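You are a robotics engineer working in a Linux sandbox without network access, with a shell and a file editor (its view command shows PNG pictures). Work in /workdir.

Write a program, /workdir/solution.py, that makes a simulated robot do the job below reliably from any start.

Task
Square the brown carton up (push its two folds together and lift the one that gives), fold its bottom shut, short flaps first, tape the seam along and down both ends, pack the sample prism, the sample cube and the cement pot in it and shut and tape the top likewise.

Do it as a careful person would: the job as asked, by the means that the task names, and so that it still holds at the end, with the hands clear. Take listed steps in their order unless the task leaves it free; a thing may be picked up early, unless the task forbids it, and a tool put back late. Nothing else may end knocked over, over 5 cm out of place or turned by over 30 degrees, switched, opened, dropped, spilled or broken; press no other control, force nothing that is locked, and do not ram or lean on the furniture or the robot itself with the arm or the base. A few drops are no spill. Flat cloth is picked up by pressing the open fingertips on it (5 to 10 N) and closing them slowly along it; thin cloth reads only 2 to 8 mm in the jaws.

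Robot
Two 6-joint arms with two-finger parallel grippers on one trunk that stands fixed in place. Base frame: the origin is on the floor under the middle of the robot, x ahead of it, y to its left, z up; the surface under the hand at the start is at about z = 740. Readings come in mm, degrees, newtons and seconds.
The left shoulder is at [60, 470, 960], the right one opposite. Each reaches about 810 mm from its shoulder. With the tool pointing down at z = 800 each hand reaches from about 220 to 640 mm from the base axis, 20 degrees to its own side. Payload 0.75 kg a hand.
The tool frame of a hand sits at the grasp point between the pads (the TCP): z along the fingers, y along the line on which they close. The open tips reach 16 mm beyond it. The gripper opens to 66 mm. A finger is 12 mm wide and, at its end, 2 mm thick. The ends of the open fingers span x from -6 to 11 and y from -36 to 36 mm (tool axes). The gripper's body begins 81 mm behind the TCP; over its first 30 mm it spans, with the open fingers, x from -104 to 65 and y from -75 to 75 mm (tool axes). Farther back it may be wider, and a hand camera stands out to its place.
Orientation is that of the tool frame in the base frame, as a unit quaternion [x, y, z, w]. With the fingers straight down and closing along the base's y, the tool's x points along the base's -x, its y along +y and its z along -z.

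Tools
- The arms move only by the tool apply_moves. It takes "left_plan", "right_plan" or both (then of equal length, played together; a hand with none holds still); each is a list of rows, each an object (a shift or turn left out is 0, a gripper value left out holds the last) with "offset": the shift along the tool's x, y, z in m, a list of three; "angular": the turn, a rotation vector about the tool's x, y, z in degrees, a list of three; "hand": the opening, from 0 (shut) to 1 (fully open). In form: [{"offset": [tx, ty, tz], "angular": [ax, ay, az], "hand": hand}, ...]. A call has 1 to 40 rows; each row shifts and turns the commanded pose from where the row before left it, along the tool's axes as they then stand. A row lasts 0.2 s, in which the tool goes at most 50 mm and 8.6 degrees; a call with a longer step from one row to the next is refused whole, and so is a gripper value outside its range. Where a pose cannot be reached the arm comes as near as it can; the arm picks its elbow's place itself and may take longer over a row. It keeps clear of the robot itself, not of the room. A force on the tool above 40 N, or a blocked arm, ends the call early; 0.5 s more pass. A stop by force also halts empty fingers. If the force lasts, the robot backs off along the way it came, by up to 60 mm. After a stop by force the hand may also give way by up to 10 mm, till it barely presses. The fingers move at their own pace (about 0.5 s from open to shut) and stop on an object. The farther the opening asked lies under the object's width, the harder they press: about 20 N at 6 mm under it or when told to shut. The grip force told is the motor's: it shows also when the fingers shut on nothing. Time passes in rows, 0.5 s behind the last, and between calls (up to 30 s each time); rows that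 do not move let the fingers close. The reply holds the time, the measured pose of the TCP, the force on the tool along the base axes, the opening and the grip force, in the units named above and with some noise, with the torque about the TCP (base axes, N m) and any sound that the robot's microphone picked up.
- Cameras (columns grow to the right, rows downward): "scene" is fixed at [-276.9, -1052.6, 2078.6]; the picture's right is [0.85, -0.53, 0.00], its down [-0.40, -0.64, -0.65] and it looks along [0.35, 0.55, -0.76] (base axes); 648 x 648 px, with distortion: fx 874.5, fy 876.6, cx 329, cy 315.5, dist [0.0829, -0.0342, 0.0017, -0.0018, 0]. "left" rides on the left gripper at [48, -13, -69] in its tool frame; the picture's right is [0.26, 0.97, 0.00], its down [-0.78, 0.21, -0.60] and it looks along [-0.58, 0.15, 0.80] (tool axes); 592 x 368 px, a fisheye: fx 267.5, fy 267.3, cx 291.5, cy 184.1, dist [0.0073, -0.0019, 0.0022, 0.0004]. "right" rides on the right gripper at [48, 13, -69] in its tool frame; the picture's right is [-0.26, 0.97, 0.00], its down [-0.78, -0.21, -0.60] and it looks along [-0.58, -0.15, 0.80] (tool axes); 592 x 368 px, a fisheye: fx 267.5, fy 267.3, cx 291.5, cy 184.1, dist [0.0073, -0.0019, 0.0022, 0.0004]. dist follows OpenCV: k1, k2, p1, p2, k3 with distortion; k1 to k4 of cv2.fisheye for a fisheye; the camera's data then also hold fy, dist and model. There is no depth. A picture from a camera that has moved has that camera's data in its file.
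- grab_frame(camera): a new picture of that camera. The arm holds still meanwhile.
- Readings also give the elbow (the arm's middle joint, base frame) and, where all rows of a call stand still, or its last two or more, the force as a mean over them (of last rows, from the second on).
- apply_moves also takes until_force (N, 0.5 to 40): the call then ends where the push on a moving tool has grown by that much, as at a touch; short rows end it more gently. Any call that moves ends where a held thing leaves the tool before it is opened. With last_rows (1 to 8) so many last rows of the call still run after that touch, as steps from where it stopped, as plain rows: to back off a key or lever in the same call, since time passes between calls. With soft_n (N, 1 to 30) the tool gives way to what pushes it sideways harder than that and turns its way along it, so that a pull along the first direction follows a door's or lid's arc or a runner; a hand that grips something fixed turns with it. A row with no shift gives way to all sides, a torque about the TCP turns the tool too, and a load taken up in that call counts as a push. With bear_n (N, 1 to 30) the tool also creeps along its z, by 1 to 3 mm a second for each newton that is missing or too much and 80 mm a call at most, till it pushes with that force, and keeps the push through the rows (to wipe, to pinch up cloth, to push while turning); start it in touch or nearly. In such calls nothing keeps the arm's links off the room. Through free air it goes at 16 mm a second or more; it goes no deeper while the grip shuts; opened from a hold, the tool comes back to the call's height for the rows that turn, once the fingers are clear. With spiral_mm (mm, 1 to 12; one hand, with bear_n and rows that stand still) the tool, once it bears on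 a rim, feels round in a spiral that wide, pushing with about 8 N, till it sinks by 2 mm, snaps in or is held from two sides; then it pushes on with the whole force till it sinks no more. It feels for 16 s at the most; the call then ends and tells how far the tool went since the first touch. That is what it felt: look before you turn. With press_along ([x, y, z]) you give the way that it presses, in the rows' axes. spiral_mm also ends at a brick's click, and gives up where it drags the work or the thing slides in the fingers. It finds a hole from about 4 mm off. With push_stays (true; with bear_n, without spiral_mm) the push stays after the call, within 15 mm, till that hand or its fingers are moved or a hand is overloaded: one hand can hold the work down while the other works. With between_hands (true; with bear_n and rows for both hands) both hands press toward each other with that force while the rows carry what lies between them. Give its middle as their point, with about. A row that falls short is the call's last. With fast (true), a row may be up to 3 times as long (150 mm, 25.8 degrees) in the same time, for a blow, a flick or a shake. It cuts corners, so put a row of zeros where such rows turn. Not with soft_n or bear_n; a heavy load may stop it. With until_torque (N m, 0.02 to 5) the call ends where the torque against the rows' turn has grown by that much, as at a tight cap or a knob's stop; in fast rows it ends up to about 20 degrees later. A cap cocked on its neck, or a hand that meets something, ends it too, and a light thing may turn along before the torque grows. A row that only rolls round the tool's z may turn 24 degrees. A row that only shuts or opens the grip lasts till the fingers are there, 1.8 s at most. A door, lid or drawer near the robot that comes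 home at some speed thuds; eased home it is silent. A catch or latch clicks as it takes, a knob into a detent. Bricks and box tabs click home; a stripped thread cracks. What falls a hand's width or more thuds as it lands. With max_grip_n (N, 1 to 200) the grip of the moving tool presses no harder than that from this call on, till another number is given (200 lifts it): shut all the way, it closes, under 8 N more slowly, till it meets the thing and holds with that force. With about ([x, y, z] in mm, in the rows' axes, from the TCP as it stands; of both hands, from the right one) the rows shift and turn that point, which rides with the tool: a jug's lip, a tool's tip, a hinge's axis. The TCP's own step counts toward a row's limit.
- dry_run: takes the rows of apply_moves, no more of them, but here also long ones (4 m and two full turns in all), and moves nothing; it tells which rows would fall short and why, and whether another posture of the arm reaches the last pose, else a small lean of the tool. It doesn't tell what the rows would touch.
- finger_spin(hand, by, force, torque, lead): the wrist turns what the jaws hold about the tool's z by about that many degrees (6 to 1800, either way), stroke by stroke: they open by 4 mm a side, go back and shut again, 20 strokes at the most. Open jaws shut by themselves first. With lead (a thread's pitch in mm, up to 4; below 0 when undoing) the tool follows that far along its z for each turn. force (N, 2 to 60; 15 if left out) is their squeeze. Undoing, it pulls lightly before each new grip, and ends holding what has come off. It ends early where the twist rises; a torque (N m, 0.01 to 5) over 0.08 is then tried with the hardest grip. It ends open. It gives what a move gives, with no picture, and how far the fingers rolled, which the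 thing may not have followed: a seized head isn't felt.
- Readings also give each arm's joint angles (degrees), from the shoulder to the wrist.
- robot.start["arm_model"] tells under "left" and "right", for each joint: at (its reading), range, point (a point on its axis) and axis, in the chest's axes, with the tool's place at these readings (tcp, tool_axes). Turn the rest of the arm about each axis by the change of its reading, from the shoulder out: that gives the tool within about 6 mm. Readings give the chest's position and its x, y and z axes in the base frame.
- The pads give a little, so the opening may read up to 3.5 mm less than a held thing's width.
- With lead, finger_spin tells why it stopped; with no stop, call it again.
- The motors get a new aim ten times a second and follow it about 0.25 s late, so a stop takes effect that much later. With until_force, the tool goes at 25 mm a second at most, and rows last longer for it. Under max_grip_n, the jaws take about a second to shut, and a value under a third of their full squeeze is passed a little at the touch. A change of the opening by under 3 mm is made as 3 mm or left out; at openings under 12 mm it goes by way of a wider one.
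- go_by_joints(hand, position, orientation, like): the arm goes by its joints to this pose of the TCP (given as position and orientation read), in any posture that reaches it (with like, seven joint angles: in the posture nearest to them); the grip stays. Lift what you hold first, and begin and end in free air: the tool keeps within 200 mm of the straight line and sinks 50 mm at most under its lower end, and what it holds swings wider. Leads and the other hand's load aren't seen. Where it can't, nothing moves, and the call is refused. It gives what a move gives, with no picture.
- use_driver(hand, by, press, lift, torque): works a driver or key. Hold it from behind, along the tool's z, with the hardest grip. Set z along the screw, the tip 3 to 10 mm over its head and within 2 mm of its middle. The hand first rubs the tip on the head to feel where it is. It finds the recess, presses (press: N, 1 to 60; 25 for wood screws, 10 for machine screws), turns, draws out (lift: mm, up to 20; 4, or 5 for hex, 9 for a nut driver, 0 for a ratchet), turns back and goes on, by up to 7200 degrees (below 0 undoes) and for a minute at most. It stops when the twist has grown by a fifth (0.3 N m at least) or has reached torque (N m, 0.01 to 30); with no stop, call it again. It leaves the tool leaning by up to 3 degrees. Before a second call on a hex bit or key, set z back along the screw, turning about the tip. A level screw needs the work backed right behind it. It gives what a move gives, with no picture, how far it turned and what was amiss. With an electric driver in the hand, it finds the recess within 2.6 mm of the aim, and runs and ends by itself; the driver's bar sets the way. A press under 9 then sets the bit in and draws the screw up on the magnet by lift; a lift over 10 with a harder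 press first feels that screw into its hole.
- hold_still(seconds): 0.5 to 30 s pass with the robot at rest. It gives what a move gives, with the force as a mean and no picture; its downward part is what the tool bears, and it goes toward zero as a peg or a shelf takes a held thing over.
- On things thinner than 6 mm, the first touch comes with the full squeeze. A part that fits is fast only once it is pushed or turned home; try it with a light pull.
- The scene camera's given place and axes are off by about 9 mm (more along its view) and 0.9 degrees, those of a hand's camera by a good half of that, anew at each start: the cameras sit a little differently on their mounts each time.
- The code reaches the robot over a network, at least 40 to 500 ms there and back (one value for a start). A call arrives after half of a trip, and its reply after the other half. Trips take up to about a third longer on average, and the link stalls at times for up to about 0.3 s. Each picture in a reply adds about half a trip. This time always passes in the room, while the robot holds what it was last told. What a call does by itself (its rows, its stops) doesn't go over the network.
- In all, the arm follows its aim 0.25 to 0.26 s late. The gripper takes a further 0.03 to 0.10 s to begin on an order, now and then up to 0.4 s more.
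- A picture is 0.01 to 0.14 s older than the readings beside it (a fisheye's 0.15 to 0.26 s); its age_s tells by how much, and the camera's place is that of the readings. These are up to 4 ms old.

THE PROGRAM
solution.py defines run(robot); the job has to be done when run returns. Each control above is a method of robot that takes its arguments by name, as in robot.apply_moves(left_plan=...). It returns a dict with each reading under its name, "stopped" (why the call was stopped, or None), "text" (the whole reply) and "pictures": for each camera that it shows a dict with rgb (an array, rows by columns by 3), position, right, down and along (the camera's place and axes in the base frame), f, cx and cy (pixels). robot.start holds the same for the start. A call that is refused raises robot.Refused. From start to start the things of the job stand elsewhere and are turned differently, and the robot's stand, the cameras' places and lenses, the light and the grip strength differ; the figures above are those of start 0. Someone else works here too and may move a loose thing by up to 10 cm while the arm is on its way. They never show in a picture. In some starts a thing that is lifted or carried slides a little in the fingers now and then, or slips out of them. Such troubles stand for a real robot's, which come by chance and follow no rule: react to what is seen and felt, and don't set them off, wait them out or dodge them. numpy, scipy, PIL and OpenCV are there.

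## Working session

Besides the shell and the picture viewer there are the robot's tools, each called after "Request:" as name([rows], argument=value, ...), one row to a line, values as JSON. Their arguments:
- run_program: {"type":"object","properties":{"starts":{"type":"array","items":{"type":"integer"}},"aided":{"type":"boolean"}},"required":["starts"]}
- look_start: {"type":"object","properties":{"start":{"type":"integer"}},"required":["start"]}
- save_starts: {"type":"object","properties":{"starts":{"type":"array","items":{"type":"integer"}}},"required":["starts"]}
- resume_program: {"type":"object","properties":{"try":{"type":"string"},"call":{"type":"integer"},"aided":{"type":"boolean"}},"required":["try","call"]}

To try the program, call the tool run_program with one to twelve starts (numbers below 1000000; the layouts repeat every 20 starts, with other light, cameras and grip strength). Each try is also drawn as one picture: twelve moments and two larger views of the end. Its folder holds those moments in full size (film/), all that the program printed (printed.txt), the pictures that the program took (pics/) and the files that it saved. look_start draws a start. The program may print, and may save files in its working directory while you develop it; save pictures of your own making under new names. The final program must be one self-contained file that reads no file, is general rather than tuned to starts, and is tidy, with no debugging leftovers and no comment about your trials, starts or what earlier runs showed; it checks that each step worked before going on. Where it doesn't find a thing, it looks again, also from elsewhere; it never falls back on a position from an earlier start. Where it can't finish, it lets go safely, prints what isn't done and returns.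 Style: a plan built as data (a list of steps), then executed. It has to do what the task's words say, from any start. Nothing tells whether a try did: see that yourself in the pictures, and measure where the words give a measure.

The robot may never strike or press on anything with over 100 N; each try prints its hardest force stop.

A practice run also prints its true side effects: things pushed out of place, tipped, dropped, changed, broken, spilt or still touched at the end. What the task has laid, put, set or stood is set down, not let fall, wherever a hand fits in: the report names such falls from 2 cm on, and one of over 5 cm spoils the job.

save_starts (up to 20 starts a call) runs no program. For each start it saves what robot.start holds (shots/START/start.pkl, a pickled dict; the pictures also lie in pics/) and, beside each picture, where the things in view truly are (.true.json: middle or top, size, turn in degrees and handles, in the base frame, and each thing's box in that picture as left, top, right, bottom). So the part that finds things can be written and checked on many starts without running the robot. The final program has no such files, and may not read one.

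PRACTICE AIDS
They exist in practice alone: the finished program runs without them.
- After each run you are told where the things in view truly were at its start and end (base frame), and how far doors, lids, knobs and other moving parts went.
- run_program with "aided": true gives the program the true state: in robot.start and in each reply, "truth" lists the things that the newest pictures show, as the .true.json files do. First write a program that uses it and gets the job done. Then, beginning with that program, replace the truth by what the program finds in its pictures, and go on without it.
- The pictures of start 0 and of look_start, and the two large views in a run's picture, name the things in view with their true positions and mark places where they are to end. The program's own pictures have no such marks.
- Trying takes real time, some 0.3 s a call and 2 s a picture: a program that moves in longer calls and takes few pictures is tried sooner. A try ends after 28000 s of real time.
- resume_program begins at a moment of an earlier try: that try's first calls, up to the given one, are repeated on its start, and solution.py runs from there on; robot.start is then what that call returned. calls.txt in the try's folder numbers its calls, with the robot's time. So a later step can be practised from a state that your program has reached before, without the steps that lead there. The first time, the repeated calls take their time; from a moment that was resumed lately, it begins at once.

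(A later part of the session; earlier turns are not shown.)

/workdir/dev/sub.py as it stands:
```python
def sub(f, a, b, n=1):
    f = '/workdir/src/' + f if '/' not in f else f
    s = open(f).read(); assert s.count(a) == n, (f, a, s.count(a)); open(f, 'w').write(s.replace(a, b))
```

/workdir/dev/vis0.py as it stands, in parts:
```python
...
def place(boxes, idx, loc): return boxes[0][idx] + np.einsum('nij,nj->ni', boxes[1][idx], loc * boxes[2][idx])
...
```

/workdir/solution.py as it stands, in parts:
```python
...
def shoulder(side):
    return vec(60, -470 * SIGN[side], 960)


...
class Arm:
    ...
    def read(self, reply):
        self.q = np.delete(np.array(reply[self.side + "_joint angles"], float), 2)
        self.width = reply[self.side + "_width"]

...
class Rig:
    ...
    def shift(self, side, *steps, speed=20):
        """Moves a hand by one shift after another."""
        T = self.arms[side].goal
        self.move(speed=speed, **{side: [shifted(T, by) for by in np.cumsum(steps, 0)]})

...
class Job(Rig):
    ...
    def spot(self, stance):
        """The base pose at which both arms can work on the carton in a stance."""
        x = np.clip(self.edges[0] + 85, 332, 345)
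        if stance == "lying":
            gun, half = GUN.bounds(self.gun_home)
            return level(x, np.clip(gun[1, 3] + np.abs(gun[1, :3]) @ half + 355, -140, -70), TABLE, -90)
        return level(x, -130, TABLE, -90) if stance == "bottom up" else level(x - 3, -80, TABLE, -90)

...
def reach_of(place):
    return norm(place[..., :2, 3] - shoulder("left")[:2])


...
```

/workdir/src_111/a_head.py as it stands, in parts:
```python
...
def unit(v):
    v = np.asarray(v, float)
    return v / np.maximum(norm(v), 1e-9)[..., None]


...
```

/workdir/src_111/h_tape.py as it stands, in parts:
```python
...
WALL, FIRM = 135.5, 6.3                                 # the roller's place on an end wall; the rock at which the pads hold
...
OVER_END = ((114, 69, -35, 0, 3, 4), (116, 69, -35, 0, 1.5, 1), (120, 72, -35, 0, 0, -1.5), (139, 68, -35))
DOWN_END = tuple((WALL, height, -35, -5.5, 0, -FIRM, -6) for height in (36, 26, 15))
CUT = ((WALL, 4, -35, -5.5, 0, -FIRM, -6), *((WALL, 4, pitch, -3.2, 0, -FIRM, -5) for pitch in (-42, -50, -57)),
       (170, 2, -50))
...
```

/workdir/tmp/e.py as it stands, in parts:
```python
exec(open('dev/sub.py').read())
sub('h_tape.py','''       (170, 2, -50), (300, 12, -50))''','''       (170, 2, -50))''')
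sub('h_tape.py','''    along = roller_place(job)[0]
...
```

```bash
cd /workdir; grep -n "" runs/111_start46/log.txt | awk -F'[][]' '$2>=735 && $2<=830' | cut -d: -f2- | cut -c1-200 | grep -v "hold pivot" | head -70
```

```text
[735]   held cement pot [279.91 269.52 840.9 ] width 52.7 | true cent [281.0, 272.0, 841.0] yaw 129.0 tilt 0
[740]   carton upright [324.44 -81.18] -90.79 shear 92.0 [ 0  3  1 -1] (18, 'l', 147, 0.97) front wall [411. -79. 798.] | true cent [410.0, -77.0, 797.0] yaw -91.0 tilt 90 89.9 0 0 0 0
[751]   seen cement pot [321.09 -33.13] -90.91 None | true cent [322.0, -31.0, 770.0] yaw 94.0 tilt 0
[751]    shown 49 1.0 0.3 0.25
[751] ===== shut top clock 1214 cpu 153
[764]   carton upright [323.6  -80.26] -89.97 shear 92.0 [2 0 2 0] (18, 'lr', 115, 0.93) front wall [410. -77. 798.] | true cent [410.0, -77.0, 797.0] yaw -91.0 tilt 90 89.9 0 0 0 0
[766]   fold 0 l lag 3.0 f 0.0 e [ 1.88  3.04 -0.4 ] r lag 0.4 f 0.0 e [ 0.02 -0.45  0.06] 0 0 0 2 cent [410.0, -77.0, 797.0] yaw -91.0 tilt 90
[767]   fold 15 l lag 2.5 f 4.8 e [3.19 2.42 0.89] r lag 1.6 f 2.7 e [-0.3  -2.14 -1.93] 0 10 0 15 cent [410.0, -77.0, 797.0] yaw -91.0 tilt 90
[768]   fold 30 l lag 0.7 f 7.7 e [1.41 0.8  0.17] r lag 0.9 f 4.5 e [ 0.05 -2.14 -1.97] 0 25 0 30 cent [410.0, -77.0, 797.0] yaw -91.0 tilt 90
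[769]   fold 45 l lag 0.8 f 8.8 e [1.86 1.15 0.03] r lag 0.3 f 5.3 e [ 0.86 -1.77 -1.38] 0 43 0 45 cent [410.0, -77.0, 797.0] yaw -91.0 tilt 90
[770]   fold 60 l lag -0.4 f 9.9 e [ 0.72  1.16 -1.12] r lag 0.4 f 5.9 e [ 1.3  -2.34 -0.86] 0 59 0 63 cent [410.0, -77.0, 797.0] yaw -91.0 tilt 90
[771]   fold 75 l lag -3.8 f 10.0 e [-3.85  1.28 -4.26] r lag 0.3 f 6.2 e [ 1.52 -2.01 -0.22] 0 76 0 84 cent [410.0, -77.0, 797.0] yaw -91.0 tilt 90
[772]   fold 90 l lag -6.6 f 9.2 e [-4.41  3.36 -6.65] r lag -1.6 f 6.5 e [ 1.03 -3.51 -1.58] 0 95 0 104 cent [410.0, -77.0, 797.0] yaw -91.0 tilt 90
[774]   fold 105 r lag -2.2 f 5.4 e [-1.6  -3.01 -1.53] 0 112 0 104 cent [410.0, -77.0, 797.0] yaw -91.0 tilt 90
[775]   fold 120 r lag -3.1 f 4.9 e [-1.15 -3.33 -1.63] 0 129 0 104 cent [410.0, -77.0, 797.0] yaw -91.0 tilt 90
[776]   fold 135 r lag -3.7 f 4.3 e [ 1.64 -3.85 -1.26] 0 146 0 104 cent [410.0, -77.0, 797.0] yaw -91.0 tilt 90
[777]   fold 146 r lag -1.6 f 3.6 e [-0.26 -1.95  0.09] 0 155 0 104 cent [410.0, -77.0, 797.0] yaw -91.0 tilt 90
[778]   fold 152 r lag 0.9 f 3.3 e [-0.32  0.19  1.65] 0 158 0 104 cent [410.0, -77.0, 797.0] yaw -91.0 tilt 90
[779]   fold 152 r lag 0.9 f 3.5 e [-0.32  0.19  1.65] 0 158 0 104 cent [410.0, -77.0, 797.0] yaw -91.0 tilt 90
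[787]   carton upright [323.82 -81.84] -90.73 shear 92.0 [-1 90  0 90] (18, 'r', 95, 0.9) front wall [411. -80. 798.] | true cent [410.0, -77.0, 797.0] yaw -91.0 tilt 90 89.9 0 90 0 104
[790]   fold 0 r lag 1.0 f 0.0 e [ 1.03 -0.47 -2.7 ] 0 90 0 112 cent [410.0, -77.0, 797.0] yaw -91.0 tilt 90
[791]   fold 8 r lag 2.1 f 2.0 e [ 2.47 -0.43 -2.33] 7 90 0 112 cent [410.0, -77.0, 797.0] yaw -91.0 tilt 90
[792]   fold 16 r lag 3.2 f 3.6 e [ 3.88 -1.06 -2.08] 12 90 0 112 cent [409.0, -78.0, 797.0] yaw -91.0 tilt 90
[793]   fold 24 r lag -2.8 f 4.9 e [-1.51  0.59 -3.54] 11 90 0 109 cent [390.0, -80.0, 797.0] yaw -97.0 tilt 90
[794]   fold 32 r lag -2.0 f 5.1 e [-0.31 -1.25 -3.36] 11 90 0 109 cent [380.0, -83.0, 797.0] yaw -100.0 tilt 90
[795]   fold 42 r lag -0.3 f 5.2 e [ 3.41 -3.85 -4.33] 10 90 0 108 cent [371.0, -84.0, 797.0] yaw -103.0 tilt 90
[796]   fold 54 r lag 4.4 f 5.6 e [10.56 -6.85 -2.32] 15 90 0 109 cent [371.0, -84.0, 797.0] yaw -103.0 tilt 90
[797]   fold 66 r lag 6.0 f 6.7 e [16.24 -9.97 -0.74] 23 90 0 109 cent [371.0, -84.0, 797.0] yaw -103.0 tilt 90
[798]   fold 66 r lag 5.2 f 8.0 e [15.23 -9.83 -1.11] 24 90 0 109 cent [371.0, -84.0, 797.0] yaw -103.0 tilt 90
[799]   fold 66 r lag 3.2 f 9.2 e [12.7  -8.82 -2.16] 29 90 0 110 cent [371.0, -84.0, 797.0] yaw -103.0 tilt 90
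[800]   fold 78 r lag 9.1 f 10.0 e [15.6  -7.94  6.01] 39 90 0 110 cent [371.0, -84.0, 797.0] yaw -103.0 tilt 90
[801]   fold 78 r lag 8.6 f 10.4 e [15.51 -8.19  5.47] 39 90 0 110 cent [371.0, -84.0, 797.0] yaw -103.0 tilt 90
[802]   fold 78 r lag 8.6 f 10.4 e [15.51 -8.19  5.47] 40 90 0 110 cent [371.0, -84.0, 797.0] yaw -103.0 tilt 90
[803]   fold 78 r lag 8.6 f 10.4 e [15.51 -8.19  5.47] 40 90 0 110 cent [371.0, -84.0, 797.0] yaw -103.0 tilt 90
[804]   fold 88 r lag 14.5 f 10.6 e [18.87 -6.63 13.84] 47 90 0 110 cent [371.0, -84.0, 797.0] yaw -103.0 tilt 90
[804] TROUBLE a flap does not fold to 88 degrees
[804] ===== centre top clock 1289 cpu 155
[805]   let go False [-90.45 -39.66  40.46]
[819]   carton upright [349.07 -80.84] -102.17 shear 92.0 [-1 90  0 90] (18, 'lr', 82, 0.25) front wall [434. -96. 798.] | true cent [371.0, -84.0, 797.0] yaw -102.0 tilt 90 89.9 30 90 1 85
[819]   carton upright [349.05 -80.89] -102.14 shear 92.0 [0 0 0 0] (18, 'lr', 68, 0.23) front wall [434. -96. 798.] | true cent [371.0, -84.0, 797.0] yaw -102.0 tilt 90 89.9 30 90 1 85
[819]   carton upright [349.05 -80.87] -102.14 shear 92.0 [ 0 22  0 22] (18, 'lr', 69, 0.23) front wall [434. -96. 798.] | true cent [371.0, -84.0, 797.0] yaw -102.0 tilt 90 89.9 30 90 1 85
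[819]   carton upright [328.09 -69.12] -87.39 shear 92.0 [-1 45  0 51] (18, 'lr', 40, 0.12) front wall [415. -62. 798.] | true cent [371.0, -84.0, 797.0] yaw -102.0 tilt 90 89.9 30 90 1 85
[819]   carton upright [327.96 -67.97] -87.61 shear 92.0 [-2 65  0 65] (18, 'lr', 47, 0.14) front wall [414. -61. 798.] | true cent [371.0, -84.0, 797.0] yaw -102.0 tilt 90 89.9 30 90 1 85
[819]   carton upright [328.73 -68.21] -88.26 shear 92.0 [-4 85  0 85] (18, 'lr', 49, 0.15) front wall [415. -63. 798.] | true cent [371.0, -84.0, 797.0] yaw -102.0 tilt 90 89.9 30 90 1 85
[819]   carton upright [306.44 -72.6 ] -104.02 shear 92.0 [ 1 88 48 88] (18, 'lr', 114, 0.33) front wall [391. -91. 798.] | true cent [371.0, -84.0, 797.0] yaw -102.0 tilt 90 89.9 30 90 1 85
[819]   carton upright [349.06 -80.88] -102.16 shear 92.0 [22 90 22 90] (18, 'lr', 79, 0.22) front wall [434. -96. 798.] | true cent [371.0, -84.0, 797.0] yaw -102.0 tilt 90 89.9 30 90 1 85
[819]   carton upright [286.17 -69.13] -102.45 shear 92.0 [45 90 31 90] (18, 'lr', 220, 0.56) front wall [371. -85. 798.] | true cent [371.0, -84.0, 797.0] yaw -102.0 tilt 90 89.9 30 90 1 85
[819]   carton upright [349.01 -80.9 ] -102.14 shear 92.0 [70 90 70 90] (18, 'lr', 75, 0.27) front wall [434. -96. 798.] | true cent [371.0, -84.0, 797.0] yaw -102.0 tilt 90 89.9 30 90 1 85
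[819]   carton upright [349.1  -80.89] -102.18 shear 92.0 [90 90 90 90] (18, 'lr', 85, 0.32) front wall [434. -96. 798.] | true cent [371.0, -84.0, 797.0] yaw -102.0 tilt 90 89.9 30 90 1 85
[819]   carton upright [287.44 -68.71] -103.09 shear 92.0 [ 0 90 12 90] (130, 'lr', 232, 0.83) front wall [373. -85. 798.] | true cent [371.0, -84.0, 797.0] yaw -102.0 tilt 90 89.9 30 90 1 85
[819]   carton upright [285.87 -68.96] -102.33 shear 92.0 [ 1  1 11  0] (130, 'lr', 172, 0.72) front wall [371. -85. 798.] | true cent [371.0, -84.0, 797.0] yaw -102.0 tilt 90 89.9 30 90 1 85
[819]   carton upright [285.97 -68.93] -102.37 shear 92.0 [ 1 23 11 22] (130, 'lr', 207, 0.71) front wall [371. -85. 798.] | true cent [371.0, -84.0, 797.0] yaw -102.0 tilt 90 89.9 30 90 1 85
[819]   carton upright [287.43 -68.67] -103.07 shear 92.0 [ 0 54  3 54] (130, 'lr', 194, 0.71) front wall [373. -85. 798.] | true cent [371.0, -84.0, 797.0] yaw -102.0 tilt 90 89.9 30 90 1 85
[819]   carton upright [287.45 -68.72] -103.08 shear 92.0 [ 0 65  3 65] (130, 'lr', 217, 0.77) front wall [373. -85. 798.] | true cent [371.0, -84.0, 797.0] yaw -102.0 tilt 90 89.9 30 90 1 85
[819]   carton upright [287.46 -68.72] -103.08 shear 92.0 [ 0 85  3 85] (130, 'lr', 215, 0.77) front wall [373. -85. 798.] | true cent [371.0, -84.0, 797.0] yaw -102.0 tilt 90 89.9 30 90 1 85
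[819]   carton upright [286.74 -68.46] -102.78 shear 92.0 [ 1 88 49 88] (130, 'lr', 243, 0.87) front wall [372. -85. 798.] | true cent [371.0, -84.0, 797.0] yaw -102.0 tilt 90 89.9 30 90 1 85
[819]   carton upright [285.93 -68.85] -102.39 shear 92.0 [ 7 90 30 90] (130, 'lr', 246, 0.73) front wall [371. -85. 798.] | true cent [371.0, -84.0, 797.0] yaw -102.0 tilt 90 89.9 30 90 1 85
[819]   carton upright [286.13 -69.09] -102.44 shear 92.0 [45 90 31 90] (130, 'lr', 219, 0.56) front wall [371. -85. 798.] | true cent [371.0, -84.0, 797.0] yaw -102.0 tilt 90 89.9 30 90 1 85
[819]   carton upright [286.13 -69.15] -102.41 shear 92.0 [75 90 68 90] (130, 'lr', 145, 0.47) front wall [371. -85. 798.] | true cent [371.0, -84.0, 797.0] yaw -102.0 tilt 90 89.9 30 90 1 85
[819]   carton upright [286.05 -68.85] -102.41 shear 92.0 [90 90 90 90] (130, 'lr', 184, 0.67) front wall [371. -85. 798.] | true cent [371.0, -84.0, 797.0] yaw -102.0 tilt 90 89.9 30 90 1 85
[819]   toe -24
```

```bash
cd /workdir; cat src/f_goods.py; awk -F'[][]' '$2>=755 && $2<=870' runs/111_start37/log.txt | cut -c1-180 | head -50
```

```text
# --------------------------------------------------------------------------------------- goods

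LIFT_REACH = {PRISM.name: 520, CUBE.name: 610, POT.name: 630}   # from the left shoulder
PAD_POINT = vec(2, 0, 0)


def reach_of(place):
    return norm(place[..., :2, 3] - shoulder("left")[:2])


def footprint(good, place):
    """Points round a good's foot, for one pose or many."""
    a, b = good.half[:2]
    if good is POT:
        return apply(place, [a * heading(angle) for angle in range(0, 360, 30)])
    return apply(place, [(u, v, 0) for u in np.linspace(-a, a, int(a / 12) + 1) for v in (-b, 0, b)])


def room_from(boxes, points):
    """How far each set of points stays from all the boxes."""
    return np.min([box_distance(*box, points).min(-1) for box in boxes] + [np.full(points.shape[:-2], 1e3)], 0)


def other_things(job, good):
    return [box for name, box in job.obstacles().items() if name in ("carton", "gun", *job.places) and name != good.name]


def pull_of(good, place):
    """The shift that brings a good near enough to be lifted."""
    excess = reach_of(place) - LIFT_REACH[good.name]
    return unit((shoulder("left") - place[:3, 3]) * (1, 1, 0)) * (excess + 20) * (excess > 0)


def lane_of(good, place):
    """Boxes that cover a good's way as it is pulled in."""
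    return [good.solid.bounds(shifted(place, t * pull_of(good, place))) for t in np.linspace(0, 1, 8)]


def working_room(job):
    """Boxes on the table that the carton and the hands at its ends will need."""
    x = job.spot("upright")[0, 3]
    boxes = [(pose((x, 100, TABLE)), vec(62, 125, 50)), (pose((x, -200, TABLE)), vec(190, 285, 50))]
    return boxes + [Carton(base).bounds for base in sheet_path(job)]


def free_spot(job, good, place, avoid):
    """The spot nearest to a place at which a good can be set down and taken again, outside boxes to avoid if there is any."""
    turns = range(-90, 90, 15) if good is PRISM else (0,)
    x = grid(range(220, 660, 10), range(60, 400, 10), turns)
    bearing = atand(x[:, 1] - shoulder("left")[1], x[:, 0] - shoulder("left")[0])
    spots = pose(x * (1, 1, 0) + TABLE * Z, spin(2, bearing + x[:, 2]))
    spots = spots[(reach_of(spots) > 290) & (reach_of(spots) < LIFT_REACH[good.name] - 12)]
    points = footprint(good, spots)
    edge = np.minimum(points[..., 0].min(1) - max(job.edges[0], PLATFORM_FRONT + 40), job.edges[1] - points[..., 1].max(1))
    shortfall = 30 * np.maximum(0, 32 - room_from(other_things(job, good), points)) + 30 * np.maximum(0, 18 - edge)
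    for weight, boxes in avoid:
        shortfall += weight * np.clip(14 - room_from(boxes, points), 0, 60)
    return spots[np.argmin(shortfall + 0.1 * norm(spots[:, :3, 3] - place[:3, 3]))]


def grasps_of(job, good, lean):
    """Poses in which the left hand can take a good, the best first."""
    place, arm, rated = job.places[good.name], job.left, []
    outward = unit((place[:3, 3] - shoulder("left")) * (1, 1, 0))
    for turn in range(0, 360, {PRISM.name: 180, CUBE.name: 90, POT.name: 30}[good.name]):
        toward, top = heading(yaw_of(place) + turn), place[:3, 3] + (2 * good.half[2] - 4) * Z
        try:
            T = arm.within_reach(lambda angle: pointing(top, toward, 90 - angle, at=PAD_POINT), lean)
        except Trouble:
            continue
        q = arm.joints(T)
        if easy(q) and toward @ outward > -0.35:
            room = job.clearance("left", q, ignore=(good.name, "table", "beyond"))
            rated.append((min(room, 12) + 4 * toward @ outward - 60 * T[2, 2] - 0.008 * gap(T, arm.goal)[1], T))
    if not rated:
        raise Trouble(f"the {good.name} is out of reach")
    return max(rated, key=lambda r: r[0])[1]


def look_again(job, good, reach=14, least=0.58):
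    """Tells whether the left camera shows a good about where it is thought to lie; if not, searches for it."""
    before = job.places[good.name]
    place, found = fit_on_table([job.look("left")], good.solid, before, reach, close=True)
    truth_place(good.name, place, found)  #dev
    if found.share > least and found.count >= 14 and gap(before, place)[0] < 0.75 * reach:
        job.places[good.name] = place
        return True
    job.find_goods([good])
    return False


def hover_over(job, good, target):
    """Takes the left hand over target(), a pose that depends on the good's place, till the good is seen to stay."""
    for least in (0.58, 0.5, 0.42, 0.35):
        job.travel("left", shifted(target(), -65 * target()[:3, 2]))
        if look_again(job, good, least=least) and gap(target(), job.left.goal)[1] < 35:
            return target()
    raise Trouble(f"the {good.name} does not stay in its place")


def pull_in(job, good):
    """Draws a good that is too far out to be lifted toward the arm, with the fingertips on its top."""
    def on_top(part=0.0, above=0.0):
        place = job.places[good.name]
        pull = pull_of(good, place)
        outward = unit((place[:3, 3] - shoulder("left")) * (1, 1, 0))
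        point = place[:3, 3] + (2 * good.half[2] + above) * Z + 5 * outward + part * pull
        return job.left.within_reach(lambda lean: pointing(point, outward, 88 - lean))

    job.grip("left", 0)
    hover_over(job, good, on_top)
    pull = pull_of(good, job.places[good.name])
    trim = job.settle("left", on_top(0, 8), axes=(1, 1, 0))
    job.move(speed=8, left=(shifted(on_top(), trim), -8 * Z))
    job.move(speed=8, left=[(shifted(on_top(part), trim), 3.5 * unit(pull) - 8 * Z) for part in np.linspace(0, 1, 6)])
    job.move(speed=8, left=[on_top(1), on_top(1, 70)])
    job.places[good.name] = shifted(job.places[good.name], pull)
    look_again(job, good, 28)


def take(job, good, lean=0):
    """Lifts a good with the left hand."""
    arm = job.left
    job.grip("left", 1)
    T = hover_over(job, good, lambda: grasps_of(job, good, lean))
    if reach_of(job.places[good.name]) > LIFT_REACH[good.name] + 15:
        raise Trouble(f"the {good.name} lies too far out to be lifted")
    trim = job.settle("left", shifted(T, -26 * T[:3, 2]))
    place, found = fit_on_table([job.look("left")], good.solid, job.places[good.name], 14, close=True)
    truth_place(good.name, place, found)  #dev
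    if found.share < 0.35 or (np.abs(apply(inv(job.places[good.name]), place[:3, 3])) > 3 + good.half / 4).any():
        raise Trouble(f"the {good.name} is no longer under the hand")
    job.settle("left", shifted(T, trim))
    job.grip("left", 0)
    if abs(job.grip("left", 0) - 2 * good.half[1] + 2) > 5:
        raise Trouble(f"the hand has missed the {good.name}")
    hold = inv(arm.tool()) @ job.places.pop(good.name)
    job.holds["left"] = (good, hold)
    centres = apply(hold, [(u, 0, good.half[2]) for u in span(good.half[0] - good.half[1], 30)])
    arm.load, arm.cargo = (good.weight, centres.mean(0)), np.column_stack([centres, [1.3 * good.half[1]] * len(centres)])
    job.shift("left", 80 * Z, speed=12)
    truth_hold(job, good)  #dev


def release(job, T):
    """Lowers the left hand to T, where what it holds stands, and lets go gently."""
    arm = job.left
    trim = job.settle("left", shifted(T, 14 * Z))
    job.move(speed=4, left=shifted(T, trim - 2 * Z))
    arm.load = (0.0, NONE)
    job.move(rest=2, left=shifted(T, trim - 2 * Z))
    for opening in np.linspace(arm.width / 66 + 0.1, 1, 3):
        job.grip("left", min(opening, 1))
    job.forget_hold("left")


def put_down(job, spot):
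    """Carries the held good to a place on the table."""
    good, hold = job.holds["left"]
    log('  aside', good.name, spot[:2, 3], yaw_of(spot))  #dev
    targets = [spot @ pose(NONE, spin(2, turn)) @ inv(hold) for turn in range(0, 360, 180 if good is PRISM else 90)]
    outward = unit((spot[:3, 3] - shoulder("left")) * (1, 1, 0))
    T = min(targets, key=lambda T: T[:3, 0] @ outward)
    T = job.left.within_reach(lambda lean: turned(T, np.cross(outward, Z), lean, spot[:3, 3]))
    job.travel("left", shifted(T, 80 * Z))
    release(job, T)
    job.places[good.name] = level(*(T @ hold)[:2, 3], TABLE, yaw_of(T @ hold))
    job.shift("left", -70 * T[:3, 2])
    look_again(job, good)


def arrange(job, goods, needed):
    """Brings goods within lifting reach, and all goods out of the needed boxes."""
    for _ in range(12):
        lying = [good for good in GOODS if good.name in job.places]
        far = [good for good in lying if pull_of(good, job.places[good.name]).any()]
        lanes = {good.name: lane_of(good, job.places[good.name]) for good in far}

        def within(boxes, good, margin):
            return room_from(boxes, footprint(good, job.places[good.name])) < margin

        def lanes_but(good):
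            return [box for name, lane in lanes.items() if name != good.name for box in lane]

        wanted = [good for good in far if good.name in [g.name for g in goods] or within(needed, good, 0)]
        free = [good for good in far if not any(within(lanes[good.name], other, 8) for other in lying if other is not good)]
        near = [good for good in lying if good.name not in lanes]
        blocking = [good for good in near if wanted and within(lanes_but(good), good, 8)]
        in_the_way = [good for good in near if within(needed, good, 0)]
        if wanted and free:
            pull_in(job, free[0])
        elif blocking or in_the_way:
            good = max(blocking or in_the_way, key=lambda g: g.half[0])
            spot = free_spot(job, good, job.places[good.name], [(10, lanes_but(good)), (2, needed)])
            take(job, good)
            put_down(job, spot)
        elif wanted:
            pull_in(job, min(wanted, key=lambda g: reach_of(job.places[g.name])))
        else:
            return
    raise Trouble("the goods cannot be brought out of the way")


def make_room(job):
    arrange(job, GOODS, working_room(job))
    job.go_home("left")


# Where each good goes: along and across the carton, and the hand's lean along and across it.
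BERTHS = {PRISM.name: (-34, 44.5, 0, 24), CUBE.name: (14, -6, 10, 0), POT.name: (-48, -4, 0, 0)}
FLOOR = TABLE + 2 * BOARD


def pack(job, good):
    """Sets a good down in the carton; the prism by the far wall, which takes a hand that leans."""
    along, across, lean, tilt = BERTHS[good.name]
    if good.name in job.packed:
        return

    def inside(above, part=1.0):
        base = job.carton.base

        def hand(angle):
            T = turned(pointing(NONE, base[:3, 0], 90 - angle), base[:3, 0], tilt, NONE)
            lowest = footprint(good, T @ hold)[:, 2].min()
            middle = apply(T @ hold, good.half[2] * Z)
            return shifted(T, (apply(base, part * vec(along, across, 0)) - middle) * (1, 1, 0) + (FLOOR + above - lowest) * Z)

        return job.left.within_reach(hand, lean)

    arrange(job, [good], [])
    take(job, good, lean)
    T, hold = job.left.goal, job.holds["left"][1]
    job.travel("left", shifted(T, (1010 - T[2, 3]) * Z + unit(shoulder("left") - T[:3, 3]) * (1, 1, 0) * max(0, reach_of(T) - 490)))
    job.approach_at_spot(lambda _: {"left": inside(225, 0.65)}, None)
    job.move(speed=15, left=[inside(160, 0.65), inside(105), inside(40)])
    T = inside(0)
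    release(job, T)
    job.move(speed=12, left=[shifted(T, -38 * T[:3, 2]), inside(95, 0.8), inside(215, 0.65)])
    berth = level(*apply(T @ hold, good.half[2] * Z)[:2], FLOOR, yaw_of(T @ hold))
    view = job.look_at("left", berth[:3, 3], apply(job.carton.base, (-30, -10, 290)))
    top = apply(berth, grid(span(0.6, 0.2), span(0.6, 0.2), (2,)) * good.half)
    uv = view.project(top[view.sees(top)])
    shown = view.sample("red", uv) > 0.08 if good is POT else view.sample("brown", uv) < 0.075
    truth_place(good.name, berth); log('   shown', len(uv), np.mean(shown), np.median(view.sample("brown", uv)), np.median(view.sample("red", uv)))  #dev
    if shown.sum() < 0.6 * len(uv):
        raise Trouble(f"the {good.name} is not seen at its place in the carton")
    job.packed[good.name] = inv(job.carton.base) @ berth


[757]   seen cement pot [583.16 158.97] -13.59 (52, 1.0) | true cent [582.0, 156.0, 763.0] yaw -134.0 tilt 0
[764]   ! {'stopped': 'stopped in row 8 (left hand): the held thing left the tool; the commanded pose is now the measured one'}
[765] TROUBLE stopped in row 8 (left hand): the held thing left the tool
[765] ===== centre top clock 1170 cpu 164
[766]   let go False [-238.94  256.18   55.54]
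[781]   carton upright [327.86 -78.8 ] -89.78 shear 92.0 [ 0  2 -2 -2] (18, 'lr', 168, 0.92) front wall [415. -76. 798.] | true cent [409.0, -80.0, 797.0] yaw -90.0 tilt 90 90.0 0 
[781]   carton upright [327.89 -78.8 ] -89.79 shear 92.0 [ 0  2 -2 -1] (18, 'lr', 167, 0.92) front wall [415. -76. 798.] | true cent [409.0, -80.0, 797.0] yaw -90.0 tilt 90 90.0 0 
[781]   carton upright [327.89 -78.84] -89.82 shear 92.0 [ 0 22 -2 22] (18, 'lr', 162, 0.86) front wall [415. -76. 798.] | true cent [409.0, -80.0, 797.0] yaw -90.0 tilt 90 90.0 0 
[781]   carton upright [327.89 -78.77] -89.95 shear 92.0 [ 0 45 -2 45] (18, 'lr', 172, 0.88) front wall [415. -76. 798.] | true cent [409.0, -80.0, 797.0] yaw -90.0 tilt 90 90.0 0 
[781]   carton upright [327.82 -78.79] -89.96 shear 92.0 [ 0 65 -2 65] (18, 'lr', 178, 0.89) front wall [415. -76. 798.] | true cent [409.0, -80.0, 797.0] yaw -90.0 tilt 90 90.0 0 
[781]   carton upright [327.82 -78.79] -89.96 shear 92.0 [ 0 85 -2 85] (18, 'lr', 178, 0.89) front wall [415. -76. 798.] | true cent [409.0, -80.0, 797.0] yaw -90.0 tilt 90 90.0 0 
[781]   carton upright [327.86 -78.74] -89.94 shear 92.0 [ 0 88 50 88] (18, 'lr', 169, 0.77) front wall [415. -76. 798.] | true cent [409.0, -80.0, 797.0] yaw -90.0 tilt 90 90.0 0 
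[781]   carton upright [327.74 -78.94] -89.72 shear 92.0 [18 90 21 90] (18, 'lr', 126, 0.51) front wall [414. -76. 798.] | true cent [409.0, -80.0, 797.0] yaw -90.0 tilt 90 90.0 0 
[781]   carton upright [327.88 -78.97] -89.77 shear 92.0 [45 90 45 90] (18, 'lr', 121, 0.48) front wall [415. -76. 798.] | true cent [409.0, -80.0, 797.0] yaw -90.0 tilt 90 90.0 0 
[781]   carton upright [327.92 -78.86] -89.84 shear 92.0 [68 90 68 90] (18, 'lr', 118, 0.61) front wall [415. -76. 798.] | true cent [409.0, -80.0, 797.0] yaw -90.0 tilt 90 90.0 0 
[781]   carton upright [327.9 -78.8] -89.85 shear 92.0 [90 90 90 90] (18, 'lr', 116, 0.6) front wall [415. -76. 798.] | true cent [409.0, -80.0, 797.0] yaw -90.0 tilt 90 90.0 0 0 1
[797]    candidate cement pot [575.   147.95] -0.63 22 1.0
[797]    candidate cement pot [324.85  45.88] 2.59 17 0.17
[797]   seen cement pot [575.   147.95] -0.63 None | true cent [572.0, 145.0, 763.0] yaw -141.0 tilt 0
[797] ===== pack prism clock 1217 cpu 177
[797] ===== pack cube clock 1217 cpu 177
[797] ===== pack pot clock 1217 cpu 177
[802]   seen cement pot [574.65 147.45] -6.1 (54, 1.0) | true cent [572.0, 145.0, 763.0] yaw -141.0 tilt 0
[808]   seen cement pot [573.01 148.11] -8.58 (52, 1.0) | true cent [572.0, 145.0, 763.0] yaw -141.0 tilt 0
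[814] TROUBLE the left arm cannot reach [581. 147. 872.]
[814] ===== centre top clock 1240 cpu 178
[815]   let go False [-223.65  254.43  -19.45]
[818]   aside cement pot [570. 150.] -32.11
[831]   seen cement pot [572.45 150.8 ] -38.6 (55, 1.0) | true cent [570.0, 147.0, 763.0] yaw -167.0 tilt 0
[841]   carton upright [327.34 -79.25] -89.48 shear 92.0 [ 0  2 -1 -2] (18, 'lr', 212, 0.93) front wall [414. -76. 798.] | true cent [409.0, -80.0, 797.0] yaw -90.0 tilt 90 90.0 0 
[841]   carton upright [327.35 -79.22] -89.5 shear 92.0 [ 0  0 -1 -1] (18, 'lr', 212, 0.93) front wall [414. -75. 798.] | true cent [409.0, -80.0, 797.0] yaw -90.0 tilt 90 90.0 0 0
[841]   carton upright [327.36 -79.3 ] -89.45 shear 92.0 [ 0 22 -1 22] (18, 'lr', 200, 0.84) front wall [414. -75. 798.] | true cent [409.0, -80.0, 797.0] yaw -90.0 tilt 90 90.0 0 
[841]   carton upright [327.39 -79.18] -89.56 shear 92.0 [ 0 45 -1 45] (18, 'lr', 216, 0.86) front wall [414. -76. 798.] | true cent [409.0, -80.0, 797.0] yaw -90.0 tilt 90 90.0 0 
[841]   carton upright [327.39 -79.19] -89.58 shear 92.0 [ 0 65 -1 65] (18, 'lr', 220, 0.85) front wall [414. -76. 798.] | true cent [409.0, -80.0, 797.0] yaw -90.0 tilt 90 90.0 0 
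[841]   carton upright [327.39 -79.19] -89.58 shear 92.0 [ 0 85 -1 85] (18, 'lr', 220, 0.85) front wall [414. -76. 798.] | true cent [409.0, -80.0, 797.0] yaw -90.0 tilt 90 90.0 0 
[841]   carton upright [327.55 -78.51] -89.76 shear 92.0 [ 0 88 50 88] (18, 'lr', 169, 0.57) front wall [414. -75. 798.] | true cent [409.0, -80.0, 797.0] yaw -90.0 tilt 90 90.0 0 
[841]   carton upright [327.55 -78.52] -89.3 shear 92.0 [20 90 16 90] (18, 'lr', 136, 0.45) front wall [414. -74. 798.] | true cent [409.0, -80.0, 797.0] yaw -90.0 tilt 90 90.0 0 0
[841]   carton upright [327.6  -78.54] -89.62 shear 92.0 [45 90 45 90] (18, 'lr', 121, 0.39) front wall [414. -75. 798.] | true cent [409.0, -80.0, 797.0] yaw -90.0 tilt 90 90.0 0 
[841]   carton upright [327.61 -78.56] -89.63 shear 92.0 [68 90 68 90] (18, 'lr', 120, 0.52) front wall [414. -75. 798.] | true cent [409.0, -80.0, 797.0] yaw -90.0 tilt 90 90.0 0 
[841]   carton upright [327.6  -78.55] -89.61 shear 92.0 [90 90 90 90] (18, 'lr', 117, 0.51) front wall [414. -75. 798.] | true cent [409.0, -80.0, 797.0] yaw -90.0 tilt 90 90.0 0 
[841] ===== pack prism clock 1278 cpu 189
[841] ===== pack cube clock 1278 cpu 189
[841] ===== pack pot clock 1278 cpu 189
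[847]   seen cement pot [571.61 150.69] -46.58 (54, 1.0) | true cent [570.0, 147.0, 763.0] yaw -167.0 tilt 0
[853]   seen cement pot [571.41 150.98] -54.11 (56, 1.0) | true cent [570.0, 147.0, 763.0] yaw -167.0 tilt 0
[860]   held cement pot [569.58 152.   840.26] width 52.2 | true cent [564.0, 146.0, 841.0] yaw -167.0 tilt 1
[865]   carton upright [327.77 -81.95] -90.1 shear 92.0 [ 0  3  0 -2] (18, 'l', 94, 0.95) front wall [414. -79. 798.] | true cent [409.0, -80.0, 797.0] yaw -90.0 tilt 90 90.0 0 0 1
```

```bash
cd /workdir; python3 - <<'EOF'
exec(open('dev/sub.py').read())
sub('h_tape.py','''-5.5, 0, -FIRM, -6) for height''','''-5.5, 0, -FIRM, -4) for height''',1)
sub('h_tape.py','''CUT = ((WALL, 4, -35, -5.5, 0, -FIRM, -6), *((WALL, 4, pitch, -3.2, 0, -FIRM, -5)''','''CUT = ((WALL, 4, -35, -5.5, 0, -FIRM, -4), *((WALL, 4, pitch, -3.2, 0, -FIRM, -4)''',1)
sub('f_goods.py','''    job.shift("left", 80 * Z, speed=12)
''','''    job.shift("left", 80 * Z + 10 * inward(arm.goal), speed=12)
''',1)
sub('f_goods.py','''def footprint(good, place):''','''def inward(place):
    """The level direction from a place toward the left shoulder."""
    return unit((shoulder("left") - place[:3, 3]) * (1, 1, 0))


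def footprint(good, place):''',1)
sub('f_goods.py','''return unit((shoulder("left") - place[:3, 3]) * (1, 1, 0)) * (excess + 20) * (excess > 0)''','''return inward(place) * (excess + 20) * (excess > 0)''',1)
sub('f_goods.py','''outward = unit((place[:3, 3] - shoulder("left")) * (1, 1, 0))''','''outward = -inward(place)''',2)
sub('f_goods.py','''outward = unit((spot[:3, 3] - shoulder("left")) * (1, 1, 0))''','''outward = -inward(spot)''',1)
sub('f_goods.py','''unit(shoulder("left") - T[:3, 3]) * (1, 1, 0) * max(0, reach_of(T) - 490)''','''inward(T) * max(0, reach_of(T) - 490)''',1)
EOF
sed -n 1,30p src/a_head.py; dev/build final; awk 'length>125' solution.py | wc -l; awk 'length>135' solution.py | wc -l; wc solution.py; python3 -m pyflakes solution.py 2>&1 | head; grep -n "#" solution.py | grep -v "^[0-9]*:# ---" | sed 's/.*#/#/' | head -80
```

```text
"""Erects a carton, tapes its bottom, packs three goods in it, then shuts and tapes its top.

The job is the list PLAN at the end of this file; run() works through it. Lengths are in mm,
angles in degrees, forces in N; a pose is a 4 x 4 matrix, in the base frame unless said otherwise.
"""
import itertools
from collections import Counter, namedtuple
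from contextlib import suppress
from functools import lru_cache

import cv2
import numpy as np
from scipy import ndimage
from scipy.spatial.transform import Rotation

TABLE = 740.0
X, Y, Z = np.eye(3)
NONE = np.zeros(3)


class Trouble(Exception):
    """A step did not go as meant."""


class Refusal(Trouble):
    """The robot refused a call, and nothing has moved."""


# ------------------------------------------------------------------------------------ geometry

21
1
  2546  15557 121524 solution.py
python3.13: No module named pyflakes
# of the wrist, from the shoulder
# N m a degree
# degrees a N m of the arm's own weight
# degrees
# degrees a N m
# Spread of an arm's errors: six joint zeros, its stand's pose, its camera's pose.
# Balls (x, y, z, radius) that cover a finger, from its pad outward, and the rest of the hand.
# of the slab that the arms stand on
# where pushes act, in the tool frame
# a held thing's weight and centre
# balls that cover a held thing
# the room that travel keeps; less once the arms' errors are known
# The carton's frame sits in its middle: x toward the right wall, y toward the far wall, z along
# the tube. Walls and flaps are listed near, right, far, left.
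# the angle between the walls of the flat carton
# that angle as shut flaps hold it
# A good's frame stands on the table under its middle; the hand closes along its y.
# The tape gun's frame is on the table under its middle as it lies, x from the handle to the roller.
# from the side, the tape is seen round the roller
# How it can rest on the table: face up, face down, on either edge, and on its head.
# Where the cameras look for the goods and for the gun, and from above where.
# regions in which things may stand unseen
# the table's least x and greatest y
# of the goods on the table
# of the goods in the carton, in its base's frame
# where the gun lies, and where it lay at first
# of held things, in the tool frame
# how the held gun sits between the pads
# the other stance that the carton may have while it is turned
# whether the left hand holds the long flaps shut
# from the left shoulder
# Where each good goes: along and across the carton, and the hand's lean along and across it.
# Angles of the near, the far and the short flaps.
# over the table, of the fingertip that is to lift the right fold
# The right wall's angle and the squeeze between the folds, in stages after each of which the lift is checked.
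# the opening of the fingers that bend the walls
# open fingers square the tube, against the spring of its creases
# the shut flaps' height over the middle; what holds them
# N mm, of a long flap
# How a fingertip leads a flap: where on it, and with what heading (from the carton's x), dip and roll of the hand.
# square to the flap at first, else the tips slide and the tube shears
# takes less force, for a carton that is not pushed back
# where the pads take the handle
# from here on a gun that slips falls clear of the platform
# about which the gun swings in a light grip, in the tool frame
# A seat: how far the gun has swung, rocked and twisted between the pads, its shift toward one of them,
# and where along and across the handle they pinch it.
# The roller's way: its place along the seam and above the carton's middle, the gun's pitch, the push along the seam
# and down, how far that push rocks the gun in the fingers (as last seen, if not given), and a shift aside.
# the roller's place on an end wall; the rock at which the pads hold
# height and pitch; the push is what the tape needs to take
# After trouble in a step the robot regroups and goes on from the step named as `again`, or from the same one.
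# A step that finds its work done passes.
```

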